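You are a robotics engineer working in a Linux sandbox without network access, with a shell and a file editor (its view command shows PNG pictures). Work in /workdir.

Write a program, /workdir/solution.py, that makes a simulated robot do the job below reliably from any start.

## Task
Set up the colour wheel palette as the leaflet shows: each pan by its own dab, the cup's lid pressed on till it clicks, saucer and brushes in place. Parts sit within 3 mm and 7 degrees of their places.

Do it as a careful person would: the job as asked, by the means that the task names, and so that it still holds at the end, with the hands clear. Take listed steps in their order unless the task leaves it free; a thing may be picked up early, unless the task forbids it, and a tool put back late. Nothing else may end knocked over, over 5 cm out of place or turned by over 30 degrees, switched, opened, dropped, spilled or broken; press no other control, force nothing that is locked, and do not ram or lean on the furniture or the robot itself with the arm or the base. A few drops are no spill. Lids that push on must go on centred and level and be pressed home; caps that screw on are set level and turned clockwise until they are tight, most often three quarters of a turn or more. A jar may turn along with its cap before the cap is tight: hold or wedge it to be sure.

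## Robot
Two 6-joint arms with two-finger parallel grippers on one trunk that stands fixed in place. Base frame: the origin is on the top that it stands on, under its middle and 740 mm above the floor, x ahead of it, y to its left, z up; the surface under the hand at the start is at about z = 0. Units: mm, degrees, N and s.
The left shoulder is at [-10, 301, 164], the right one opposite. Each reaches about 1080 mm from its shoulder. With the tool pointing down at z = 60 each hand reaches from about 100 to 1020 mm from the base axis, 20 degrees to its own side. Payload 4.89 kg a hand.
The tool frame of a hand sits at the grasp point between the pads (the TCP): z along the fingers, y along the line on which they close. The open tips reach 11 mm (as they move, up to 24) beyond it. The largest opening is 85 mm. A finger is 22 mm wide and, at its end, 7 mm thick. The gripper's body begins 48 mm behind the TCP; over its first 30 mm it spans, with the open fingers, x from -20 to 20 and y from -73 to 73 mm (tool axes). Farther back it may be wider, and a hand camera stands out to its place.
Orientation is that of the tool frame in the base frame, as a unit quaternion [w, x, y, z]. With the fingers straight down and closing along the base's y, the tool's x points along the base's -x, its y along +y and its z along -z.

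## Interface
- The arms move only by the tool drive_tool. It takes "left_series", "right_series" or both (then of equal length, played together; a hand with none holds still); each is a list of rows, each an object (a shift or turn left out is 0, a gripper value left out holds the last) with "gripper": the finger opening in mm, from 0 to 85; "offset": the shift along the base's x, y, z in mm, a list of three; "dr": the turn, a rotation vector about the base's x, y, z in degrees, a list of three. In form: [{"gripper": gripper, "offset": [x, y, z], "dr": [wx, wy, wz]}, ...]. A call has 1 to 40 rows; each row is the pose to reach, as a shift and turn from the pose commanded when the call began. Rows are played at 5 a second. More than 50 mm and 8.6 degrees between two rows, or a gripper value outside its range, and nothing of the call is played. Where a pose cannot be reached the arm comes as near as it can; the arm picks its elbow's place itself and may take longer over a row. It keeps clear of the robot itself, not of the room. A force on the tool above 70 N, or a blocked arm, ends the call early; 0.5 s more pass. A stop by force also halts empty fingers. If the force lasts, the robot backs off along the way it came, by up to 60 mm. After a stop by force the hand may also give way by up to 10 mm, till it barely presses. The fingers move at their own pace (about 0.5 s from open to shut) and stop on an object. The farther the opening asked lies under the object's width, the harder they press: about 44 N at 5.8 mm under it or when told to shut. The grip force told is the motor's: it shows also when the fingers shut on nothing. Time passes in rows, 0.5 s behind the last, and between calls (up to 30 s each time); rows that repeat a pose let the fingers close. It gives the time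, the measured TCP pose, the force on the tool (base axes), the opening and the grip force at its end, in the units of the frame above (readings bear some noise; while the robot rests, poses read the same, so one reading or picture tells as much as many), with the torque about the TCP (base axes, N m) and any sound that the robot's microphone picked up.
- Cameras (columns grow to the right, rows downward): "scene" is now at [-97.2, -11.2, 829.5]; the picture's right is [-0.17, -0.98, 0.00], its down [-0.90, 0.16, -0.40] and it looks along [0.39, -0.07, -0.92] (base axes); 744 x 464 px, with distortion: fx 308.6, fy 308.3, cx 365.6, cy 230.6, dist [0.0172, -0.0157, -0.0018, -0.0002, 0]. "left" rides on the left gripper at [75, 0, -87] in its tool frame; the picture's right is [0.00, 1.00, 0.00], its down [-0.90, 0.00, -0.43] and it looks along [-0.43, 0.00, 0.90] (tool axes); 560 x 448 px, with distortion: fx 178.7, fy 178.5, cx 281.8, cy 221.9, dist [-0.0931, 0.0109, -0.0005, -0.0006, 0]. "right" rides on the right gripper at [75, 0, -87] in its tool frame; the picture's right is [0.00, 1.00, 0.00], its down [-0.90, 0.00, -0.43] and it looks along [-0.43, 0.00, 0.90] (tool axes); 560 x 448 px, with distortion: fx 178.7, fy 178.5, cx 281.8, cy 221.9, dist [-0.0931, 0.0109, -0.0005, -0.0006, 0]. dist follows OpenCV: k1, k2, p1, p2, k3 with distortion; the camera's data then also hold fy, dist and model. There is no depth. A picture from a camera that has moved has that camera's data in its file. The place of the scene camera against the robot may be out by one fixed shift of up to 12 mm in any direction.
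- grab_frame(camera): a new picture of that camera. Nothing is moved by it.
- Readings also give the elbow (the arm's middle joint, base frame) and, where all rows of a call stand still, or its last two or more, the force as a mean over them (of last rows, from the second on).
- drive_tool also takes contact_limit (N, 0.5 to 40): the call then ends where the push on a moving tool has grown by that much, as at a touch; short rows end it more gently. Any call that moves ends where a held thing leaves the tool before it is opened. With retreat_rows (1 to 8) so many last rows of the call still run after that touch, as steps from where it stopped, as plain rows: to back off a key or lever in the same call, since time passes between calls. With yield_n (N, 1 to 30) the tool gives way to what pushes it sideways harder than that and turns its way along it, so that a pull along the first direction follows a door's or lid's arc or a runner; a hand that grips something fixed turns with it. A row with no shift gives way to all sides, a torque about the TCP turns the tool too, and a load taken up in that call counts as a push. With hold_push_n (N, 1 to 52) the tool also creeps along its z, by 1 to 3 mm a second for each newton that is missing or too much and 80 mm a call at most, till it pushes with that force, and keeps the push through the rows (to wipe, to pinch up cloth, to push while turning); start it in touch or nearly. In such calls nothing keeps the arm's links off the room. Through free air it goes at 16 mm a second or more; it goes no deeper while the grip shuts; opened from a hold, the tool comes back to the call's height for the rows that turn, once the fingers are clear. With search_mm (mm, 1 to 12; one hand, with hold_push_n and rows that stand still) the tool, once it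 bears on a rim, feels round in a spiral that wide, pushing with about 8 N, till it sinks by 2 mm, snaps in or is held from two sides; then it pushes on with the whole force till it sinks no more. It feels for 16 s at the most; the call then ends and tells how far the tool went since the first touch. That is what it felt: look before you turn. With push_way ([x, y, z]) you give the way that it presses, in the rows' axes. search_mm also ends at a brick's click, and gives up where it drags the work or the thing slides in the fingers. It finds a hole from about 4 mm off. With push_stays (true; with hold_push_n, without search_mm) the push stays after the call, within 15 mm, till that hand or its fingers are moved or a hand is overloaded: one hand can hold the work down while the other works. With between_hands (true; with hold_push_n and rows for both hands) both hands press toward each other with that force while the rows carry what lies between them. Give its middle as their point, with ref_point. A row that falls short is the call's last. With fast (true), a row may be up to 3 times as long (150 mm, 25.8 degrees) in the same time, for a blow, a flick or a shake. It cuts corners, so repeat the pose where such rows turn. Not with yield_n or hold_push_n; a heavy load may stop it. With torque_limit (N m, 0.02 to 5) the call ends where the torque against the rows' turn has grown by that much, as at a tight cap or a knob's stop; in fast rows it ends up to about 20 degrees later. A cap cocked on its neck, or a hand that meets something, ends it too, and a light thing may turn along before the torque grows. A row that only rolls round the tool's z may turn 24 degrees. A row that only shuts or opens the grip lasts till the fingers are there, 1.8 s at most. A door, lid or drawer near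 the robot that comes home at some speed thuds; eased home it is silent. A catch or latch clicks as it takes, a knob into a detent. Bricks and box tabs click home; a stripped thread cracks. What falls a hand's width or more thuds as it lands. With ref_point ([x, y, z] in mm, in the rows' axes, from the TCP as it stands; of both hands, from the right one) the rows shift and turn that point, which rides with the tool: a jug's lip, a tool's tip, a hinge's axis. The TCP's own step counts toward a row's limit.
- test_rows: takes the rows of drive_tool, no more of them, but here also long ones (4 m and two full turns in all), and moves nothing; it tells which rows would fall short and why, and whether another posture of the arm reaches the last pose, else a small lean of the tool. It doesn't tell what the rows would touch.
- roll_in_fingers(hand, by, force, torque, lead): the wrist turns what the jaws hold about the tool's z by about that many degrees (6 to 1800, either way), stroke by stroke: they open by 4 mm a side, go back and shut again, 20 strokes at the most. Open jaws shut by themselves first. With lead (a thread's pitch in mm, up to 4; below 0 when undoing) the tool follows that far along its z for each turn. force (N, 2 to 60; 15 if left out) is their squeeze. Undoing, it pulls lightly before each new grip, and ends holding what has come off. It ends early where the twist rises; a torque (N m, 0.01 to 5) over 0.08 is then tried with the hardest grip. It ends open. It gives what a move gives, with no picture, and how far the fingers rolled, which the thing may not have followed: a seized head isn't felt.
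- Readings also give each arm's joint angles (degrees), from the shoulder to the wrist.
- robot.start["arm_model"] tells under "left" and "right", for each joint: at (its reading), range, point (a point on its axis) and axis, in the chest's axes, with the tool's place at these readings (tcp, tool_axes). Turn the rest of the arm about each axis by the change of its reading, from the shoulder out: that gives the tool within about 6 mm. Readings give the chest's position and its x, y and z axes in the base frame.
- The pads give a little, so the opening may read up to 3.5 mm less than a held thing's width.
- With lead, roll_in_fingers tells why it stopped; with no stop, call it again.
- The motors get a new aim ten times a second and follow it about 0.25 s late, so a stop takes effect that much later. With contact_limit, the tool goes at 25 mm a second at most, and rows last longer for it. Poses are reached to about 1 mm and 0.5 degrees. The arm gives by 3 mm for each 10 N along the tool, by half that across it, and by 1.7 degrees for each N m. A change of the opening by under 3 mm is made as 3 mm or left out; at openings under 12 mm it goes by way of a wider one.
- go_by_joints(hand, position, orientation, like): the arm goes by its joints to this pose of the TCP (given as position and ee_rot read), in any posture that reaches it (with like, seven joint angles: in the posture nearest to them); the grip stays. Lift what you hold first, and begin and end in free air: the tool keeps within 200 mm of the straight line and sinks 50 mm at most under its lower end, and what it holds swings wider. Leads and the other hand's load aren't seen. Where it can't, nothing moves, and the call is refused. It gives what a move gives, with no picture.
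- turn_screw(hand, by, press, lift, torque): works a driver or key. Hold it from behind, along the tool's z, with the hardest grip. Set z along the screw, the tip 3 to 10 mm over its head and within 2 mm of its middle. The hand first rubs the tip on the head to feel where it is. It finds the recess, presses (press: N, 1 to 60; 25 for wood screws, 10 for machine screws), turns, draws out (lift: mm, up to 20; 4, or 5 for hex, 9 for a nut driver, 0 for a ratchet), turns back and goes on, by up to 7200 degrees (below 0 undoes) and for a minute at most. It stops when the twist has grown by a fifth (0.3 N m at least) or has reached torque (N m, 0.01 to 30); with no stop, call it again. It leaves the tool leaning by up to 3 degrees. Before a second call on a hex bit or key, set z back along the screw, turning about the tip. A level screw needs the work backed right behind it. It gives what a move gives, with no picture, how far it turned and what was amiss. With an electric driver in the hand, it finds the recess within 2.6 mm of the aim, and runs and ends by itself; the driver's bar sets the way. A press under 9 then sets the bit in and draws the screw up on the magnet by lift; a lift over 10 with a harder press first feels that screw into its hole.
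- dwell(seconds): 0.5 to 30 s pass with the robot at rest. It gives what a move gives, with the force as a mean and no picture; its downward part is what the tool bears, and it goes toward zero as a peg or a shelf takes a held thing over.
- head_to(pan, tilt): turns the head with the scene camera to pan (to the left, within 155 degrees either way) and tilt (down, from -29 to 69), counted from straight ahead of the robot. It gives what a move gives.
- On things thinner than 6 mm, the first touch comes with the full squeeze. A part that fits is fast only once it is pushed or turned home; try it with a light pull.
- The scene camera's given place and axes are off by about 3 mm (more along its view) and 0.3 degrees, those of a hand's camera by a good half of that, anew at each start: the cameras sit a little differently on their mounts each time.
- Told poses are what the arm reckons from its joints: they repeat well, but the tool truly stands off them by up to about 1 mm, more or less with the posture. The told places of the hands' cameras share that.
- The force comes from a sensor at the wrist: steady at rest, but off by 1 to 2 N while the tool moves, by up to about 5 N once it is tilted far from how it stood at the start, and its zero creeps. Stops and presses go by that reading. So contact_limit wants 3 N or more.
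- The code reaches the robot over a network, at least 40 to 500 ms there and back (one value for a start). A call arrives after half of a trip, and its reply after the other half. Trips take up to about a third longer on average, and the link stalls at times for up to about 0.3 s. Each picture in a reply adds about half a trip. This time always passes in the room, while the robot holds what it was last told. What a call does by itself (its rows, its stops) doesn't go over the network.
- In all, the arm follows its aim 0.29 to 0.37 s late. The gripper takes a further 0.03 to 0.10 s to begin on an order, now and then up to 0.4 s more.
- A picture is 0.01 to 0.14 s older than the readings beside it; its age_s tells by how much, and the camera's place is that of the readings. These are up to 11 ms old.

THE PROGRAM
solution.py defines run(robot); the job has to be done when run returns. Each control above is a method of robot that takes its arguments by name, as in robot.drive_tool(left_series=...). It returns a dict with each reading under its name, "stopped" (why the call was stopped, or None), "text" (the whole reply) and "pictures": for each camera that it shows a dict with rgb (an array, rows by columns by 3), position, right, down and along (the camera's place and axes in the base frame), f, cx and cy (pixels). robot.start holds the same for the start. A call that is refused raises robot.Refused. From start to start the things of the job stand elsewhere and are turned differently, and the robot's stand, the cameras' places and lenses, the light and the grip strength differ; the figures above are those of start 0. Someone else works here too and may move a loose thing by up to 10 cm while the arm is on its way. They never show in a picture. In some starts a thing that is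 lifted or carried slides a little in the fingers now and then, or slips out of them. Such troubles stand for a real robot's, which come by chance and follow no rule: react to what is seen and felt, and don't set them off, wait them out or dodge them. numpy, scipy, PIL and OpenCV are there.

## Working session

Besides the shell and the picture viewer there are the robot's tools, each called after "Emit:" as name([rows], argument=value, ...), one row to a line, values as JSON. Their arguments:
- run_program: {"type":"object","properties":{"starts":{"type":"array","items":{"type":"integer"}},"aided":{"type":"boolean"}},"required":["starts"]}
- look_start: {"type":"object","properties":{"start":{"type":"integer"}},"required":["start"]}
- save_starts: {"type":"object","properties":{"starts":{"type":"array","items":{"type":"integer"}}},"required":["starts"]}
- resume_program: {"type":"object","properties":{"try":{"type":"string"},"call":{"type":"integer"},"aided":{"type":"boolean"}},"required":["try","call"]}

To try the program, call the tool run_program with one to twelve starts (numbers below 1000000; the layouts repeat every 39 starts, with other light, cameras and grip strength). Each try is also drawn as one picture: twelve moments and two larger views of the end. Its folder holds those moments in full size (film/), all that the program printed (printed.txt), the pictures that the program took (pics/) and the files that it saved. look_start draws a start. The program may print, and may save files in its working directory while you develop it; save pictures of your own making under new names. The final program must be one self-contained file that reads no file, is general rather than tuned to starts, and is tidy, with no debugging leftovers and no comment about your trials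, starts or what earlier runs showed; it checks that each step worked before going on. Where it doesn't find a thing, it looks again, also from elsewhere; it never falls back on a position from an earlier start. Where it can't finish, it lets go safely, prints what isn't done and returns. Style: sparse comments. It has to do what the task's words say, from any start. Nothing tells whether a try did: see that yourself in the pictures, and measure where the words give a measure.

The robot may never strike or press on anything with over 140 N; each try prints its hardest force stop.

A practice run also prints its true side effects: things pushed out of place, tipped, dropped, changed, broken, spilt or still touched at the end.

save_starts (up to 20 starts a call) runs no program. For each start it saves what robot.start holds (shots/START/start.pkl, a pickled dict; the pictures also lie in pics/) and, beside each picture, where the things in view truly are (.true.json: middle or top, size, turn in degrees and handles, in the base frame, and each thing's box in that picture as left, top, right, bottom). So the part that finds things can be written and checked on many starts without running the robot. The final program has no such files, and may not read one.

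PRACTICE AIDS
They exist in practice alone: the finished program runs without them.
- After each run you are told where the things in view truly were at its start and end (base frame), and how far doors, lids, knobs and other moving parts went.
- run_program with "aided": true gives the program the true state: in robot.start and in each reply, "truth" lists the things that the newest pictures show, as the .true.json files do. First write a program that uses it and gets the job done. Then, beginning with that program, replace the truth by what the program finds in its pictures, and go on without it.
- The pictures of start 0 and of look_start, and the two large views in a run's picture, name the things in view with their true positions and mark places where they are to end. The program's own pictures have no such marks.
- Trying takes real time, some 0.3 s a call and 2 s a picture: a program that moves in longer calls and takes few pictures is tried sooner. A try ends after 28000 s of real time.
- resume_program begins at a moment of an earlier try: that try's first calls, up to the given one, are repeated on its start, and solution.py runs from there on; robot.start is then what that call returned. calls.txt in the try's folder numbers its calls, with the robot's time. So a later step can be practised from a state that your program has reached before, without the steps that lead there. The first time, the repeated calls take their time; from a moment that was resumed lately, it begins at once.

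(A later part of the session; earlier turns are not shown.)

```bash
cd /workdir; cat src/d_job.py
```

```text
# ---------------------------------------------------------------- the job

def back(T, distance):
    return T @ frame(-distance * UP)


class Region:
    """A patch of the table, or the palette's deck, with the views that show it."""

    def __init__(self, views, middle, half, deck):
        self.views, self.middle, self.half, self.deck = views, middle, half, deck
        self.ground = PALETTE_TOP - 3 if deck else MAT - 2

    def area(self, step):
        return [middle + np.arange(-half, half, step) for middle, half in zip(self.middle, self.half)]


class Job:
    def __init__(self, robot):
        self.robot, self.state = robot, robot.start
        self.arms = [Arm(self, 'left', 1), Arm(self, 'right', -1)]
        self.parts = leaflet_parts()
        self.cup, self.lid = (next(part for part in self.parts if part.name == name) for name in ('cup', 'lid'))
        self.palette, self.middle_y, self.surveys, self.clicked = None, 0., 0, False
        self.holders = []

    # ------------------------------------------------------------ the room

    def furniture_distance(self, p):
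        """Distance to the leaflet behind the palette, the back wall, the side panel and the table."""
        x, y, z = p[..., 0], p[..., 1] - self.middle_y, p[..., 2]
        leaflet = np.max([(440 + .55 * z - x) * .87, z - 285, abs(y) - 310], 0)
        return np.min([leaflet, 700 - x, np.max([545 - y, z - 240, 190 - x], 0), z], 0)

    def deck(self):
        return [block(apply(self.palette, (x, 0, 0)), PALETTE_TOP, radius)
                for x, radius in ((0, 110), (-136, 31), (95, 45))]

    def blocks(self, skip=None, deck=True):
        found = [block(apply(self.palette, (123.6, y, 0)), SOCKET_TOP, 13) for y in (-33.1, 33.1)]
        if not self.surveys:
            found += [block((300, self.middle_y + y), 150, 0, (170, 150)) for y in (-330, 330)]
        for part in self.parts:
            if part is not skip and part.pose is not None and all(part is not arm.held for arm in self.arms):
                found += part.blocks()
                if part.lost and isinstance(part, Brush):
                    found.append(block(self.seat(part)[:3, 3], 150, 10))
        return found + self.holders + self.deck() * deck

    def on_deck(self, p):
        return block_distance(p * [1, 1, 0], self.deck()) < 0

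    def seat(self, part):
        return self.palette @ part.seat

    def rise(self):
        """Lifts hands that start low, perhaps behind the leaflet, straight up."""
        for arm in self.arms:
            if arm.pose[2, 3] < 335 and arm.line(shifted(arm.pose, (340 - arm.pose[2, 3]) * UP), 30):
                raise Trouble('the hand cannot rise')

    def park(self, arm):
        goal = tool_pose([370, self.middle_y + arm.side * 400, 220, 90 * arm.side, 0, 0])
        if arm.off(goal)[0] > 5:
            arm.travel(goal, None if arm.held else 85.)

    # ------------------------------------------------------------ finding things

    def place_palette(self, views, start, reaches=(7, 4, 2, 1)):
        x, backing = fit_palette(views, start, reaches)
        if len(backing) > 50 and backing.mean() > .42:
            self.palette = flat_pose(x)
            return True
        return False

    def palette_coords(self):
        return np.r_[self.palette[:2, 3], heading(self.palette[:3, 0])]

    def find_palette(self):
        pictures = self.robot.start['pictures']
        views = [View(pictures['scene'])] + [View(pictures[arm.name], arm) for arm in self.arms]
        for pan, tilt in ((0, 66), (20, 60), (-20, 60), (None, None)):
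            score, x = max((spot_palette(view) for view in views), key=lambda found: found[0])
            if score > .5:
                self.palette, self.middle_y = flat_pose(x), x[1]
                return
            if pan is not None:
                self.state = self.robot.head_to(pan=pan, tilt=tilt)
                views = [View(self.robot.grab_frame(camera='scene')['pictures']['scene'])]
        raise Trouble('the palette is not in sight')

    def track_palette(self, arm, view):
        """Updates the palette's pose from the view; returns False if that took a look from elsewhere."""
        if self.place_palette([view], self.palette_coords()):
            return True
        for variant in range(3):
            score, x = spot_palette(view)
            if score > .5 and self.place_palette([view], x):
                return variant == 0
            arm.travel(shifted(self.lookout(arm, variant), 60 * UP))
            view = arm.look()
        raise Trouble('the palette is not in sight')

    def lookout(self, arm, variant=0):
        x, y, yaw = ((375, 250, 0), (400, 330, -25), (350, 160, 30), (400, 480, 60))[variant]
        return tool_pose([x, self.middle_y + arm.side * y, 220, yaw * arm.side, 0, 0])

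    def circle_palette(self, arm):
        """Views of the palette from three sides, as far as the arm gets there."""
        views = []
        tall = self.surveys and any((part.done or part.lost) and isinstance(part, Brush) for part in self.parts)
        for yaw in arm.side * np.array([60, -30, -120]):
            place = self.palette[:3, 3] + yawed(yaw)[:, 0] * 60 + UP * (205 if tall else 125)
            try:
                arm.travel(tool_pose([*place, yaw, 0, 0]), 85.)
                views.append(arm.look())
            except NoWay:
                continue
        return views

    def calibrate(self, arm):
        """Learns from the palette where the hand's camera really sits and what its colour cast is."""
        views = self.circle_palette(arm)
        if len(views) > 1:
            x, backing = fit_palette(views, self.palette_coords(), (7, 4, 2, 1, 1), arm)
            if backing.mean() > .42 and norm(x[4:]) < 7:
                arm.camera_shift, self.palette = x[4:], flat_pose(x)
            arm.white = white_balance(views, self.palette)

    def overlook(self, arm, variant, with_deck):
        """Looks at the arm's side of the table, and perhaps the palette's deck; leaves the arm parked."""
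        self.park(arm.other)
        arm.travel(self.lookout(arm, variant), 85.)
        views, regions, outer = [arm.look()], [], variant == 3
        if not outer:
            self.track_palette(arm, views[0])
        if not self.surveys:
            self.middle_y = self.palette[1, 3]
            self.calibrate(arm)
        elif with_deck:
            regions.append(Region(self.circle_palette(arm), self.palette[:2, 3], (175, 175), True))
        self.park(arm)
        middle = (315, self.middle_y + arm.side * (600 if outer else 260))
        return [r for r in regions if r.views] + [Region(views + [arm.look()], middle, (255, 300), False)]

    def survey(self, arms, variant=0):
        """Looks over those arms' sides for the lost parts and for the loose ones believed to be there."""
        regions = [region for arm in arms for region in self.overlook(arm, variant, arm is arms[0])]
        self.surveys += 1
        wanted = [part for part in self.parts
                  if not part.done and (part.lost or (variant == 0 and self.arms_for(part)[0] in arms))]
        for part in wanted:
            part.lost = True
        for part in wanted:
            if not isinstance(part, Pan):
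                self.find_by_colour(part, regions)
        self.find_pans([part for part in wanted if isinstance(part, Pan)], regions)
        for part in wanted:
            if part.lost:
                self.find_fallen(part, regions)

    def candidates(self, regions, spot, count):
        """The best places from spot in each region at which a lost part could be, as (score, pose, views)."""
        known = STAND + [b for part in self.parts if not part.lost for b in part.blocks()]
        for region in regions:
            found = []
            for score, T in sorted(spot(region.views, region.area, region.ground), key=lambda f: -f[0]):
                p = apply(T, 8 * UP) * [1, 1, 0]
                inside = block_distance(p, self.deck())
                if (block_distance(p, known) > 4 and self.furniture_distance(p + 10 * UP - [25, 0, 0]) > 5
                        and (inside < 12 if region.deck else inside > -6)):
                    found.append((score, T, region.views))
            yield from found[:count]

    def find_by_colour(self, part, regions):
        for score, T, views in sorted(self.candidates(regions, part.spot, 6), key=lambda f: -f[0]):
            if score > .55:
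                T, backing = part.measure(views, T)
                if np.nanmax(np.r_[backing, 0]) > .35 and part.coloured(views, T) > .45 and not part.doubted(T):
                    return part.found(T, views)

    def find_pans(self, pans, regions):
        def spot(views, area, ground):
            return [(score, shifted(T, -17 * UP)) for score, T in spot_rectangles(views, *area(1.25), ground + 17, (16, 10))]

        if not pans:
            return
        found, costs = [], []
        for score, start, views in self.candidates(regions, spot, 14):
            T, backing = pans[0].measure(views, start)
            middle, looks = pans[0].middle(T), pans[0].looks(views, T)
            doubt = 5 * max(1.4 - score - np.nan_to_num(backing).max(), 0) + max(abs(middle[2] - start[2, 3] - 8) - 6, 0) / 2
            if pans[0].upright(T) and all(norm(middle - pans[0].middle(other)) > 14 for other, _ in found):
                found.append((T, views))
                costs.append([pan.unlike(looks) + doubt + 9 * pan.doubted(T) for pan in pans])
        costs = np.vstack(costs + [np.full((len(pans), len(pans)), 4.)])
        for k, n in zip(*linear_sum_assignment(costs)):
            if k < len(found):
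                pans[n].found(*found[k])

    def find_fallen(self, part, regions):
        best = 1.3
        for score, T, views in self.candidates(regions, part.spot_fallen, 4):
            T, backing = part.measure(views, T)
            rating = score / 2 + mean_backing(backing) + part.coloured(views, T) / 2
            if rating > best and part.coloured(views, T) > .5 and not part.doubted(T):
                best = rating
                part.found(T, views)

    def arms_for(self, part):
        """Both arms, the one on the part's side first."""
        left = part.pose is None or part.pose[1, 3] > self.middle_y
        return self.arms if left else self.arms[::-1]

    def search(self, part):
        for variant in range(4):
            self.survey(self.arms_for(part)[:1] if variant == 0 else self.arms, variant)
            if part.lost and variant == 0 and isinstance(part, Brush):
                before = part.pose
                self.inspect(part)
                part.pose = before if part.lost else part.pose
            if not part.lost:
                return
            part.misses = part.misses[:len(part.misses) * (variant == 0)]
        raise Trouble('not found')

    def look_across(self, arm, part, tool):
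        """A view of the part from another side than the one from which the camera sees it at that tool pose."""
        middle = part.middle(part.pose)
        yaw, top = arm.coords(tool)[3], middle[2] + part.rest(part.pose)[1][2] / 2
        turn, ahead, aside, up = (a.ravel() for a in np.meshgrid(
            range(-120, 121, 30), (-20, 30, 80), (-60, 0, 60), (65, 115)))
        turned = yawed(yaw + turn)
        poses = frame(middle * [1, 1, 0] + (turned @ np.c_[ahead, aside, top + up][..., None])[..., 0], turned @ DOWN)
        rays, first = (poses @ CAMERA)[:, :3] - middle, (tool @ CAMERA)[:3] - middle
        slant = angle_between(rays, UP)
        cost = (np.maximum(45 - angle_between(rays, first), 0) / 8 + abs(turn) / 90 + norm(rays) / 60
                + np.maximum(slant - 30, 0) / 8 + np.maximum(part.least_slant - slant, 0))
        room = arm.clearance(poses, self.blocks(), max(arm.width, 40))
        for k in [k for k in np.argsort(cost) if room[k] > 12][:4]:
            try:
                arm.travel(poses[k], max(arm.width, 40))
                return [arm.look()]
            except NoWay:
                continue
        return []

    def observe(self, part, views):
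        """Measures the part again; the newest view must show it about where it was believed to be."""
        T, backing = part.measure(views, part.pose)
        sunk = (WELL_FLOOR if self.on_deck(T[:3, 3]) else 0) - 1 - part.lowest(T)
        if not (backing[-1] > .33 and part.coloured(views[-1:], T) > .5 and sunk < 6):
            part.missed()
            raise Trouble('it is not where it was')
        part.pose = shifted(T, max(sunk, 0) * UP)

    # ------------------------------------------------------------ choosing a grip

    def seat_poses(self, arm, part, grip, width):
        """The tool poses that put the held part in its place, as (room, pose)."""
        poses = self.seat(part) @ frame(R=yawed(np.array(part.seat_turns, float))) @ grip
        blocks = self.blocks(part, deck=False)
        room = np.min([arm.clearance(T, blocks, width + 5, np.zeros((0, 4)))
                       for T in (poses, shifted(poses, (part.depth + 25) * UP))], 0)
        return list(zip(room, poses))

    def options(self, arm, part, level, direct):
        """The best few (grip, width, opening) for that arm; direct ones can also set the part in its place."""
        cost, grips, widths, openings, exact = part.grips(level)
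        tools, blocks = part.pose @ grips, self.blocks(part, deck=False)
        room, lowest = np.zeros((2, len(tools)))
        for opening in np.unique(openings):
            k = openings == opening
            room[k] = np.min([arm.clearance(back(tools[k], d), blocks, opening) for d in (0, part.above)], 0)
            tips = cuboid((-11, 11), (-opening / 2 - 3, opening / 2 + 3), [fingertip(widths[k][0] - 2)])
            lowest[k] = (tools[k, 2, :3] @ tips.T).min(1) + tools[k, 2, 3]
        floor = PALETTE_TOP if self.on_deck(part.pose[:3, 3]) else 0 if part.tilt(part.pose) < 5 else MAT - 1
        turn = norm(rotvec(tools[:, :3, :3] @ arm.pose[:3, :3].T))
        cost = cost + np.maximum(7 - room, 0) / 1.5 + turn / 70 + 1.2 * (lowest < MAT + .5)
        possible = (room > 1.5) & (lowest > floor + .5) & (exact | (not direct))
        found = []
        for k in [k for k in np.argsort(cost) if possible[k]][:150]:
            seat_room = max(r for r, _ in self.seat_poses(arm, part, grips[k], widths[k])) if direct else 7
            if seat_room > 1.5:
                found.append((cost[k] + max(7 - seat_room, 0) / 1.5, k))
                if len(found) == 8:
                    break
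        return [(grips[k], widths[k], openings[k]) for _, k in sorted(found)[:3]]

    def grip_choices(self, part):
        """Yields (arm, grip, width, opening, direct), the most promising first."""
        near, far = self.arms_for(part)
        for arm, level, direct in ((near, 0, True), (near, 1, True), (near, 1, False), (near, 2, False),
                                   (far, 0, True), (far, 1, True), (far, 2, False)):
            self.park(arm.other)
            for option in self.options(arm, part, level, direct):
                yield (arm, *option, direct)
        raise Trouble('no grip can be reached')

    def reach_for(self, part):
        """Brings an open hand to just above the part."""
        for arm, grip, width, opening, direct in self.grip_choices(part):
            goal = part.pose @ grip
            try:
                arm.travel(back(goal, part.above), opening)
            except NoWay:
                continue
            if arm.reaches(np.array([back(goal, d) for d in np.linspace(part.above, 0, 4)])):
                return arm, grip, width, direct

    # ------------------------------------------------------------ handling

    def pick(self, part):
        """Takes the part up; returns the arm, and whether the grip will do to set the part in its place."""
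        arm, grip, *_ = next(self.grip_choices(part))
        views = self.look_across(arm, part, back(part.pose @ grip, part.above))
        if views:
            self.observe(part, part.views + views)
        for _ in range(3):
            arm, grip, width, direct = self.reach_for(part)
            views.append(arm.look())
            self.observe(part, views if len(views) > 1 else part.views + views)
            shift, turn = arm.off(back(part.pose @ grip, part.above))
            if shift < 4 and turn < 6:
                break
        part.views, goal = views, part.pose @ grip
        arm.settle(back(goal, part.above - 4))
        arm.line(goal, 6, contact_limit=6)
        if arm.off(goal)[0] > 4.5:
            raise Trouble('the fingers met something')
        arm.fingers(width - part.squeeze)
        if not width - part.squeeze + .7 < arm.reading('opening') < width + 3:
            opening = arm.reading('opening')
            part.missed()
            arm.fingers(max(opening, width) + 10)
            raise Trouble(f'the grip missed ({opening} mm)')
        grip = inverse(part.pose) @ arm.pose
        if isinstance(part, Brush):
            self.holders += part.holder()
        arm.take(part, grip)
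        if arm.line(shifted(arm.pose, (part.depth + 22) * UP), 12):
            raise Trouble('stopped while lifting')
        arm.check_hold()
        return arm, direct

    def carry_over(self, arm, part):
        """Brings the part over its place and returns the turn about its axis with which it is to go in."""
        seats = self.seat_poses(arm, part, arm.grip, arm.width)
        costs = [max(7 - room, 0) / 1.5 + abs(arm.coords(T)[3] - arm.coords(arm.pose)[3]) / 90 for room, T in seats]
        for k in [k for k in np.argsort(costs) if seats[k][0] > 1][:5]:
            try:
                arm.travel(shifted(seats[k][1], (part.depth + 22) * UP))
            except NoWay:
                continue
            if arm.reaches(np.array([shifted(seats[k][1], d * UP) for d in (20, 10, 0)])):
                return frame(R=yawed(part.seat_turns[k]))
        raise NoWay('its place cannot be reached with this grip')

    def measure_in_hand(self, arm, view):
        """Corrects the grip by where the picture shows the held part."""
        part, tool = arm.held, view.tool
        start = tool @ inverse(arm.grip)
        play, swivel, reaches = [4, .5, .7], [.5, 2, .5], NARROW
        if isinstance(part, Brush):
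            if angle_between(start[:3, 2], -tool[:3, 2]) < 24:
                return
            play, swivel, reaches = [.3, .3, .3], [.5, 8, .5], (10, *WIDE)

        def prior(T):
            shift = (part.middle(T) - part.middle(start)) @ tool[:3, :3]
            return np.r_[shift / play, rotvec(T[:3, :3] @ start[:3, :3].T) @ tool[:3, :3] / swivel]

        T, backing = part.fit([view], start, reaches, prior)
        if len(backing[0]) > 8 and backing[0].mean() > .45:
            arm.take(part, inverse(T) @ tool)

    def insert(self, arm, part):
        turn = self.carry_over(arm, part)
        view = arm.look()
        if not self.track_palette(arm, view):
            turn = self.carry_over(arm, part)
        for spiral in (4, 8):
            arm.check_hold()
            self.measure_in_hand(arm, view)
            goal = self.seat(part) @ turn @ arm.grip
            arm.settle(shifted(goal, (part.depth + 6) * UP))
            if self.lower(arm, part, goal, spiral):
                return
            arm.line(shifted(goal, (part.depth + 22) * UP))
            view = arm.look()
            self.place_palette([view], self.palette_coords())
        raise Trouble('it does not go in')

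    def lower(self, arm, part, goal, spiral):
        """Lowers the held part by touch; where it bears on a rim, feels round for the way in."""
        def is_in():
            return arm.pose[2, 3] < goal[2, 3] + part.depth * .55 or (part is self.lid and self.clicked)

        for force in part.pushes:
            arm.line(shifted(arm.pose, (goal[2, 3] - 4 - arm.pose[2, 3]) * UP), 1.5, contact_limit=force)
            arm.check_hold()
            if is_in():
                return True
        arm.drive([{'offset': [0, 0, 0]}] * 2, hold_push_n=8, search_mm=spiral, push_way=[0, 0, -1])
        return is_in()

    def withdraw(self, arm, part):
        """Opens the fingers and backs away from the part."""
        arm.let_go(arm.width + 7)
        arm.line(back(arm.pose, part.above + 4), 12, contact_limit=15)

    def press_lid(self, arm):
        """Presses on the lid with both fingertips."""
        width = 32.
        top = apply(self.seat(self.lid), UP * (self.lid.size[2] + fingertip(width)))
        goal = tool_pose([*top, arm.coords(arm.pose)[3], 0, 0])
        arm.line(shifted(goal, 16 * UP))
        arm.fingers(width)
        arm.line(shifted(goal, -4 * UP), 1.5, contact_limit=4)
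        arm.line(shifted(arm.pose, -18 * UP), 1., contact_limit=36)
        arm.line(shifted(goal, 20 * UP))
        arm.fingers(65)

    def set_aside(self, arm):
        """Puts the held part down on free table, as nearly upright as the hand can."""
        part, blocks = arm.held, self.blocks()
        yaw, lean = (a.ravel() for a in np.meshgrid(range(-180, 180, 30), range(-70, 71, 5)))
        lying = frame(R=yawed(yaw) @ rotation(np.outer(lean, [0, 1, 0])) @ DOWN) @ inverse(arm.grip)
        cost = np.array([part.awkward(T) for T in lying]) + abs(lean) / 20
        lying[:, :3, 3] = [-part.middle(T) * [1, 1, 0] - part.lowest(T) * UP + T[:3, 3] for T in lying]
        spots = [np.array([x, self.middle_y + arm.side * y, 0]) for x in (490, 540) for y in (390, 440)]
        for spot in sorted(spots, key=lambda p: -min(block_distance(p, blocks), 70))[:3]:
            tools = shifted(lying, spot) @ arm.grip
            room = arm.clearance(shifted(tools, 3 * UP), blocks, arm.width + 7, np.zeros((0, 4)))
            total = cost + np.maximum(10 - room, 0) / 4 + norm(rotvec(tools[:, :3, :3] @ arm.pose[:3, :3].T)) / 90
            for k in [k for k in np.argsort(total) if room[k] > 3.5][:4]:
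                try:
                    arm.travel(shifted(tools[k], 22 * UP))
                except NoWay:
                    continue
                arm.line(shifted(tools[k], -4 * UP), 1.5, contact_limit=4)
                self.withdraw(arm, part)
                part.pose = part.levelled(part.pose)
                part.pose = shifted(part.pose, (spot[2] - part.lowest(part.pose)) * UP)
                return
        raise Trouble('there is nowhere to put it down')

    def at_seat(self, part, view):
        """A quick check: does this one view agree closely with the part being in its place?"""
        seat = self.seat(part)
        T, backing = part.fit([view], seat, NARROW, lambda T: np.r_[T[2, 3] - seat[2, 3], T[:2, 2] * 50] * 3)
        return (len(backing[0]) > 8 and backing[0].mean() > .5 and norm((T - seat)[:2, 3]) < 2.5
                and part.twist(T, seat) < 6 and part.coloured([view], T) > .5)

    def examine(self, part, views):
        """Measures the part near its place from several sides, and notes whether it is in it."""
        seat = self.seat(part)
        T, backing = part.measure(views, seat)
        part.lost = not (np.nanmax(np.r_[backing, 0]) > .33 and part.coloured(views, T) > .5)
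        part.done = (not part.lost and norm(part.middle(T) - part.middle(seat)) < 3.5
                     and part.tilt(T) < 9 and part.twist(T, seat) < 7)
        part.pose, part.views = (seat if part.done or part.lost else T), list(views)

    def confirm(self, arm, part):
        """Checks from where the hand is, and in doubt from a second side, that the part is in its place."""
        part.pose, views = self.seat(part), [arm.look()]
        self.place_palette(views, self.palette_coords())
        part.done = self.at_seat(part, views[0])
        if not part.done:
            views += self.look_across(arm, part, arm.pose)
            self.place_palette(views, self.palette_coords())
            self.examine(part, views)

    def inspect(self, part):
        """Brings a hand's camera close to the part's place and checks it."""
        part.pose = self.seat(part)
        for arm in self.arms_for(part):
            self.park(arm.other)
            if self.look_across(arm, part, arm.pose):
                return self.confirm(arm, part)

    def review(self):
        """Looks all placed parts over once more."""
        arm = min(self.arms, key=lambda arm: norm((arm.pose - self.palette)[:2, 3]))
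        self.park(arm.other)
        views = self.circle_palette(arm)
        if views:
            self.track_palette(arm, views[-1])
            self.place_palette(views, self.palette_coords())
        for part in self.parts:
            covered = part is self.cup and self.lid.done
            if part.done and not covered and not any(self.at_seat(part, view) for view in views):
                self.inspect(part)

    def place(self, part):
        """One try at bringing the part to its place, or a step nearer to it."""
        if part.lost:
            self.search(part)
        if part is not self.lid and norm(part.middle(part.pose) - part.middle(self.seat(part))) < 5:
            self.inspect(part)
            if part.done or part.lost:
                return
        arm, direct = self.pick(part)
        if not direct:
            return self.set_aside(arm)
        self.insert(arm, part)
        self.withdraw(arm, part)
        if part is self.lid and not self.clicked:
            self.press_lid(arm)
        self.confirm(arm, part)
        if part is self.lid and not self.clicked:
            part.done = False
            raise Trouble('it did not click')

    def put_down(self, arm):
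        try:
            self.set_aside(arm)
        except Trouble:
            if arm.held:
                arm.line(shifted(arm.pose, -(arm.held.lowest(arm.pose @ inverse(arm.grip)) + 3) * UP), 6, contact_limit=5)
                self.withdraw(arm, arm.held)

    def recover(self):
        """After a failed step: puts down what is held and gets the fingers clear."""
        for arm in self.arms:
            try:
                if arm.holds():
                    self.put_down(arm)
                elif arm.held:
                    arm.held.lost = True
                    arm.let_go(arm.width + 7)
                if arm.pose[2, 3] < 110:
                    arm.line(back(arm.pose, 40), contact_limit=15)
            except Trouble as trouble:
                print(f'{arm.name} hand: {trouble}')

    def attempt(self, what, step, *args):
        try:
            step(*args)
            return True
        except (Trouble, ValueError, IndexError, cv2.error) as trouble:
            print(f'{what}: {trouble}')
            self.recover()
            return False

    def wants_work(self, part):
        return not part.done and (part is not self.lid or (self.cup.done and not self.clicked))

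    def work(self):
        self.find_palette()
        self.rise()
        any(self.attempt('survey', self.survey, self.arms, variant) for variant in range(3))
        for _ in range(3):
            for part in self.parts:
                for _ in range(6):
                    if self.wants_work(part):
                        self.attempt(part.name, self.place, part)
            self.attempt('last look', self.review)
            if not any(self.wants_work(part) for part in self.parts):
                break
        for arm in self.arms:
            self.attempt(arm.name + ' hand', self.park, arm)


def run(robot):
    job = Job(robot)
    job.attempt('stopped', job.work)
    undone = [part.name for part in job.parts if not part.done]
    print('Not done: ' + ', '.join(undone) if undone else 'Everything is in its place.')
```

```bash
cd /workdir; cat src/a_geom.py src/c_arm.py
```

```text
"""Sets up the colour wheel palette: twelve pans, the cup with its lid, the saucer and two brushes."""
import re

import cv2
import numpy as np
from scipy.optimize import linear_sum_assignment
from scipy.spatial.transform import Rotation

UP = np.array([0., 0., 1.])
DOWN = np.diag([-1., 1., -1.])


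# ---------------------------------------------------------------- geometry

def norm(v):
    return np.linalg.norm(v, axis=-1)


def unit(v):
    return v / np.maximum(norm(v), 1e-9)[..., None]


def dot(a, b):
    return (a * b).sum(-1)


def rotation(v):
    return Rotation.from_rotvec(np.array(v, float), degrees=True).as_matrix()


def rotvec(R):
    return Rotation.from_matrix(R).as_rotvec(degrees=True)


def yawed(angle):
    return rotation(np.multiply.outer(angle, UP))


def frame(p=(0, 0, 0), R=np.eye(3)):
    p = np.asarray(p, float)
    T = np.zeros(np.broadcast_shapes(p.shape[:-1], R.shape[:-2]) + (4, 4))
    T[..., :3, :3], T[..., :3, 3], T[..., 3, 3] = R, p, 1
    return T


def inverse(T):
    return np.linalg.inv(T)


def apply(T, points):
    return np.asarray(points, float) @ T[:3, :3].T + T[:3, 3]


def shifted(T, by):
    return frame(T[..., :3, 3] + by, T[..., :3, :3])


def angle_between(a, b):
    return np.degrees(np.arccos(np.clip(dot(unit(a), unit(b)), -1, 1)))


def swing(a, b):
    """Rotation vector of the shortest turn from direction a to direction b."""
    return unit(np.cross(a, b)) * angle_between(a, b)


def heading(v):
    return np.degrees(np.arctan2(v[..., 1], v[..., 0]))


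def wrap(angle, period=360):
    return (angle + period / 2) % period - period / 2


def tool_pose(q):
    """Pose from (x, y, z, yaw, lean about x, lean about y); all zero angles point straight down."""
    q = np.asarray(q, float)
    lean = rotation(q[..., [4, 5, 5]] * [1, 1, 0])
    return frame(q[..., :3], lean @ yawed(q[..., 3]) @ DOWN)


def ring(radius, z=0., count=24):
    a = np.arange(count) * 2 * np.pi / count
    return np.c_[radius * np.cos(a), radius * np.sin(a), np.full(count, float(z))]


# ---------------------------------------------------------------- robot model

def fingertip(width):
    """How far the fingertips reach beyond the TCP at this opening."""
    return np.sqrt(57.15 ** 2 - (width / 2 - 5) ** 2) - 32.6


def hand_balls(width):
    """The hand with its camera as balls (x, y, z, radius) in the tool frame."""
    tip, half = fingertip(width), width / 2
    balls = [(0, 0, -76, 28), (0, 0, -115, 42), (0, 0, -158, 45), (0, 0, -200, 45), (76, 0, -108, 26)]
    for s in (-1, 1):
        balls += [(x, s * (half + 3.5), tip - back, 4.2) for x in (-7.5, 0, 7.5) for back in (3.5, 14)]
        balls += [(0, s * (half + 8), tip - 27, 11), (0, s * (half + 18), tip - 48, 17), (0, s * 50, -72, 21)]
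    return np.array(balls, float)


def segment_distance(p, a, b):
    t = np.clip(dot(p - a, b - a) / dot(b - a, b - a), 0, 1)
    return norm(p - a - t[..., None] * (b - a))


def block(at, top, radius=0., half=(0., 0.), yaw=0.):
    """An upright obstacle whose footprint is a rectangle grown by radius."""
    return (at[0], at[1], np.cos(np.radians(yaw)), np.sin(np.radians(yaw)), half[0], half[1], radius, top)


def block_distance(p, blocks):
    x, y, c, s, hx, hy, radius, top = np.array(blocks, np.float32).T
    p = p.astype(np.float32)
    dx, dy, dz = p[..., :1] - x, p[..., 1:2] - y, p[..., 2:] - top
    u, v = abs(dx * c + dy * s) - hx, abs(dy * c - dx * s) - hy
    side = np.hypot(np.maximum(u, 0), np.maximum(v, 0)) + np.minimum(np.maximum(u, v), 0) - radius
    return (np.hypot(np.maximum(side, 0), np.maximum(dz, 0)) + np.minimum(np.maximum(side, dz), 0)).min(-1)


class Posture:
    """Where the links of one arm (side 1 left, -1 right) are for an array of tool poses."""

    def __init__(self, side, T):
        x, y, z, p = (T[:, :3, k] for k in range(4))
        base = np.array([60., 420. * side, 164.])
        flange = p - 242 * z
        span = norm((flange - base)[:, :2])
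        self.pan = heading(flange - base) + side * np.degrees(np.arcsin(np.minimum(134 / span, 1)))
        out = yawed(self.pan)[:, :, 0]
        inward = side * np.cross(out, UP)
        axis = unit(side * np.cross(inward, z))
        wrist = flange - 100 * axis
        reach, height = dot(wrist - base, out), wrist[:, 2] - base[2]
        bend = np.arccos(np.clip((reach ** 2 + height ** 2 - 425 ** 2 - 392 ** 2) / (2 * 425 * 392), -1, 1))
        lift = np.arctan2(reach, height) - np.arctan2(392 * np.sin(bend), 425 + 392 * np.cos(bend))
        elbow = base + 425 * (np.sin(lift)[:, None] * out + np.cos(lift)[:, None] * UP)
        self.roll = np.degrees(np.arctan2(dot(y, axis), -dot(x, axis)))
        self.room = 6 * np.min([172 - abs(self.roll), 163 - np.degrees(bend), np.degrees(bend) - 10,
                                (span - 140) / 6, 70 - abs(angle_between(z, inward) - 90)], 0)
        fore = wrist - 127 * inward
        self.wrist = np.stack([flange, flange + 35 * axis, wrist], 1)
        self.forearm = np.stack([wrist - 64 * inward] + [fore + t * (elbow - fore) for t in (0, .2, .4, .6, .8)], 1)
        self.bars = [(base + 60 * inward, base + 150 * inward, 63), (base + 137 * inward, elbow + 137 * inward, 88)]


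STAND = [block((60, y), top, radius) for y in (-420, 420) for top, radius in ((76, 103), (217, 85))]
STAND += [block((0, 0), 52, 55), block((0, 0), 170, 28)]
CAMERA = np.array([75., 0, -87, 1])
MAST = np.array([[10., 0, 100], [-100., 0, 830]])


# ---------------------------------------------------------------- moving

class Trouble(Exception):
    """A step did not work; the caller looks again and retries."""


class NoWay(Trouble):
    """No way to a pose was found, and nothing has moved."""


class Arm:
    def __init__(self, job, name, side):
        self.job, self.robot, self.name, self.side = job, job.robot, name, side
        self.width = self.asked = 85.
        self.load = np.zeros((0, 4))
        self.camera_shift, self.white = np.zeros(3), np.ones(3)
        self.held = self.grip = None

    def reading(self, key):
        return self.job.state[f'{self.name}_{key}']

    @property
    def pose(self):
        w, x, y, z = self.reading('ee_rot')
        return frame(self.reading('position'), Rotation.from_quat([x, y, z, w]).as_matrix())

    @property
    def other(self):
        return next(arm for arm in self.job.arms if arm is not self)

    def coords(self, T):
        """Inverse of tool_pose, with the yaw unwound to the turn that the wrist really has."""
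        lean = swing(-UP, T[:3, 2])
        yaw = heading((rotation(-lean) @ T[:3, :3] @ DOWN)[:, 0])
        posture = Posture(self.side, T[None])
        wound = posture.pan[0] - posture.roll[0]
        return np.r_[T[:3, 3], wound + wrap(yaw - wound), lean[:2]]

    def balls(self, T, width, load):
        local = np.vstack([hand_balls(width), load])
        posture = Posture(self.side, T)
        hand = T[:, None, :3, 3] + local[:, :3] @ T[:, :3, :3].transpose(0, 2, 1)
        centres = np.concatenate([hand, posture.wrist, posture.forearm], 1)
        return centres, np.r_[local[:, 3], 45, 45, 53, [52] * 6], posture

    def clearance(self, T, blocks, width=None, load=None):
        """For each pose, the least room to the robot itself, to the furniture and to the blocks."""
        T = np.reshape(T, (-1, 4, 4))
        p, r, posture = self.balls(T, self.width if width is None else width, self.load if load is None else load)
        own = [(segment_distance(p[:, :-6], a[:, None], b[:, None]) - r[:-6] - size).min(1)
               for a, b, size in posture.bars]
        q, sizes, away = self.other.balls(self.other.pose[None], self.other.width, self.other.load)
        big, theirs = r > 15, sizes > 15
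        near = [(norm(p[:, big, None] - q[0, theirs]) - r[big, None] - sizes[theirs]).min((1, 2)) - 15]
        near += [(segment_distance(p, a[0], b[0]) - r - size).min(1) - 15 for a, b, size in away.bars]
        fixed = np.minimum(segment_distance(p, *MAST) - 20, block_distance(p, STAND)) - 2
        around = np.minimum(self.job.furniture_distance(p), block_distance(p, blocks))
        return np.min([posture.room, np.min(own, 0) - 2, *near, (np.minimum(fixed, around) - r).min(1)], 0)

    def rows(self, poses, width=None):
        start = self.pose
        grip = {} if width is None else {'gripper': float(width)}
        rows, turn = [], np.zeros(3)
        for T in poses:
            short = rotvec(T[:3, :3] @ start[:3, :3].T)
            turn = min((short, short - 360 * unit(short)), key=lambda v: norm(v - turn))
            rows.append({'offset': (T[:3, 3] - start[:3, 3]).tolist(), 'dr': turn.tolist(), **grip})
        return rows

    def drive(self, rows, **options):
        try:
            self.job.state = self.robot.drive_tool(**{self.name + '_series': rows}, **options)
        except self.robot.Refused as refusal:
            raise Trouble(f'move refused: {refusal}')
        if self.job.cup.done and re.search('heard:.*(snap|click)', self.job.state['text']):
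            self.job.clicked = True
        return self.job.state['stopped']

    def off(self, T):
        return norm(self.pose[:3, 3] - T[:3, 3]), norm(rotvec(self.pose[:3, :3] @ T[:3, :3].T))

    def reaches(self, poses):
        poses = poses[np.unique(np.linspace(0, len(poses) - 1, 30).round().astype(int))]
        try:
            reply = self.robot.test_rows(**{self.name + '_series': self.rows(poses)})
        except self.robot.Refused:
            return False
        return 'fall short' not in reply['text']

    @staticmethod
    def sample(corners, step, turn=7.5):
        """Poses along straight legs through the corners, at most step and turn apart."""
        path = []
        for a, b in zip(corners, corners[1:]):
            d = b - a
            count = max(norm(d[:3]) / step, np.hypot(d[3], norm(d[4:])) / turn)
            if count > .02:
                path.append(np.linspace(a, b, int(count) + 2)[1:])
        return [tool_pose(leg) for leg in path or [corners[-1][None]]]

    def routes(self, a, b):
        """Ever more roundabout ways from a to b, as lists of corners."""
        def lifted(q, z, straight):
            back = UP if straight else -tool_pose(q)[:3, 2]
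            return np.r_[q[:3] + back * max(z - q[2], 0) / max(back[2], .5), q[3:]]

        yield [a, b]
        heights = [z for z in (80, 120, 160, 200, 250, 310) if z > min(a[2], b[2]) + 10] or [0]
        for z in heights:
            yield [a, lifted(b, z, False), b]
            yield [a, lifted(a, z, False), b]
            for straight in (False, True):
                yield [a, lifted(a, z, straight), lifted(b, z, straight), b]
        rng = np.random.default_rng(0)
        for k in range(260):
            ends = [lifted(q, q[2] + rng.uniform(0, 40 + k), rng.random() < .4) for q in (a, b)]
            hub = ends[0] + rng.uniform(0, 1, 6) * (ends[1] - ends[0])
            hub[:3] = rng.uniform(250, 470), hub[1] + rng.normal() * (30 + k / 3), rng.uniform(80, 130 + k)
            hub[4:] *= rng.random()
            yield [a, ends[0], hub, ends[1], b]

    def plan(self, goal, width, margin=14.):
        """Routes to the goal, best first; near its ends a route may be as tight as they are."""
        a, b = self.coords(self.pose), self.coords(goal)
        blocks = self.job.blocks()
        ends = self.clearance(tool_pose([a, b]), blocks, width)
        found, good = [], 0
        for corners in self.routes(a, b):
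            path = np.concatenate(self.sample(corners, 14., 7.5))
            gone = np.cumsum(np.r_[0, norm(np.diff(path[:, :3, 3], axis=0))])
            wanted = np.minimum(margin, np.minimum(ends[0] - 1 + gone / 5, ends[1] - 1 + (gone[-1] - gone) / 5))
            lack = max((wanted - self.clearance(path, blocks, width)).max(), 0)
            if lack < margin - 4:
                effort = sum(len(leg) + 1 for leg in self.sample(corners, 45.))
                found.append((effort + 10 * lack, len(found), corners))
                good += lack == 0
                if good >= (1 if len(corners) < 5 else 4):
                    break
        return [corners for _, _, corners in sorted(found)]

    def travel(self, goal, width=None):
        """Goes round all known obstacles to the goal, and brings the fingers to width on the way."""
        if width is not None and width < self.width - 10:
            self.fingers(width)
        for corners in self.plan(goal, self.width if width is None else max(width, self.width))[:5]:
            legs = self.sample(corners, 36. if len(self.load) else 46.)
            if self.reaches(np.concatenate(legs)):
                break
        else:
            raise NoWay('no clear way')
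        poses = []
        for leg in legs:
            if len(leg) > 1:
                last = self.coords(leg[-2]) * .3 + self.coords(leg[-1]) * .7
                leg = np.insert(leg, -1, tool_pose(last), 0)
            poses += list(leg)
        while poses:
            count, start = 0, self.pose[:3, :3]
            while count < min(len(poses), 40) and norm(rotvec(poses[count][:3, :3] @ start.T)) < 165:
                count += 1
            stopped = self.drive(self.rows(poses[:count], width))
            self.width = self.width if width is None else width
            if stopped or self.off(poses[count - 1])[0] > 6:
                raise Trouble(f'stopped on the way: {stopped}')
            poses = poses[count:]

    def line(self, goal, step=15., width=None, **options):
        """A straight move; returns why it was stopped, if it was."""
        poses = self.sample([self.coords(self.pose), self.coords(goal)], step, 5.)[0]
        stopped = self.drive(self.rows(poses, width), **options)
        self.width = self.width if width is None else width
        return stopped

    def settle(self, goal):
        for _ in range(2):
            shift, turn = self.off(goal)
            if shift > .8 or turn > .6:
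                self.line(goal)

    def fingers(self, width):
        self.drive([{'gripper': float(min(width, 85))}] * 2)
        self.asked, self.width = width, max(width, self.reading('opening'))

    def take(self, part, grip):
        """Notes that the part is held, with the tool at the pose grip in its frame."""
        self.held, self.grip = part, grip
        self.load = np.c_[apply(inverse(grip), part.balls[:, :3]), part.balls[:, 3]]

    def holds(self):
        return self.held is not None and self.reading('opening') > (self.asked + self.width) / 2

    def check_hold(self):
        if not self.holds():
            raise Trouble('it slipped out of the fingers')

    def let_go(self, width):
        if not self.held.lost:
            self.held.found(self.pose @ inverse(self.grip), [])
        self.held, self.load = None, np.zeros((0, 4))
        self.fingers(width)

    def look(self):
        picture = self.robot.grab_frame(camera=self.name)['pictures'][self.name]
        return View(picture, self)
```

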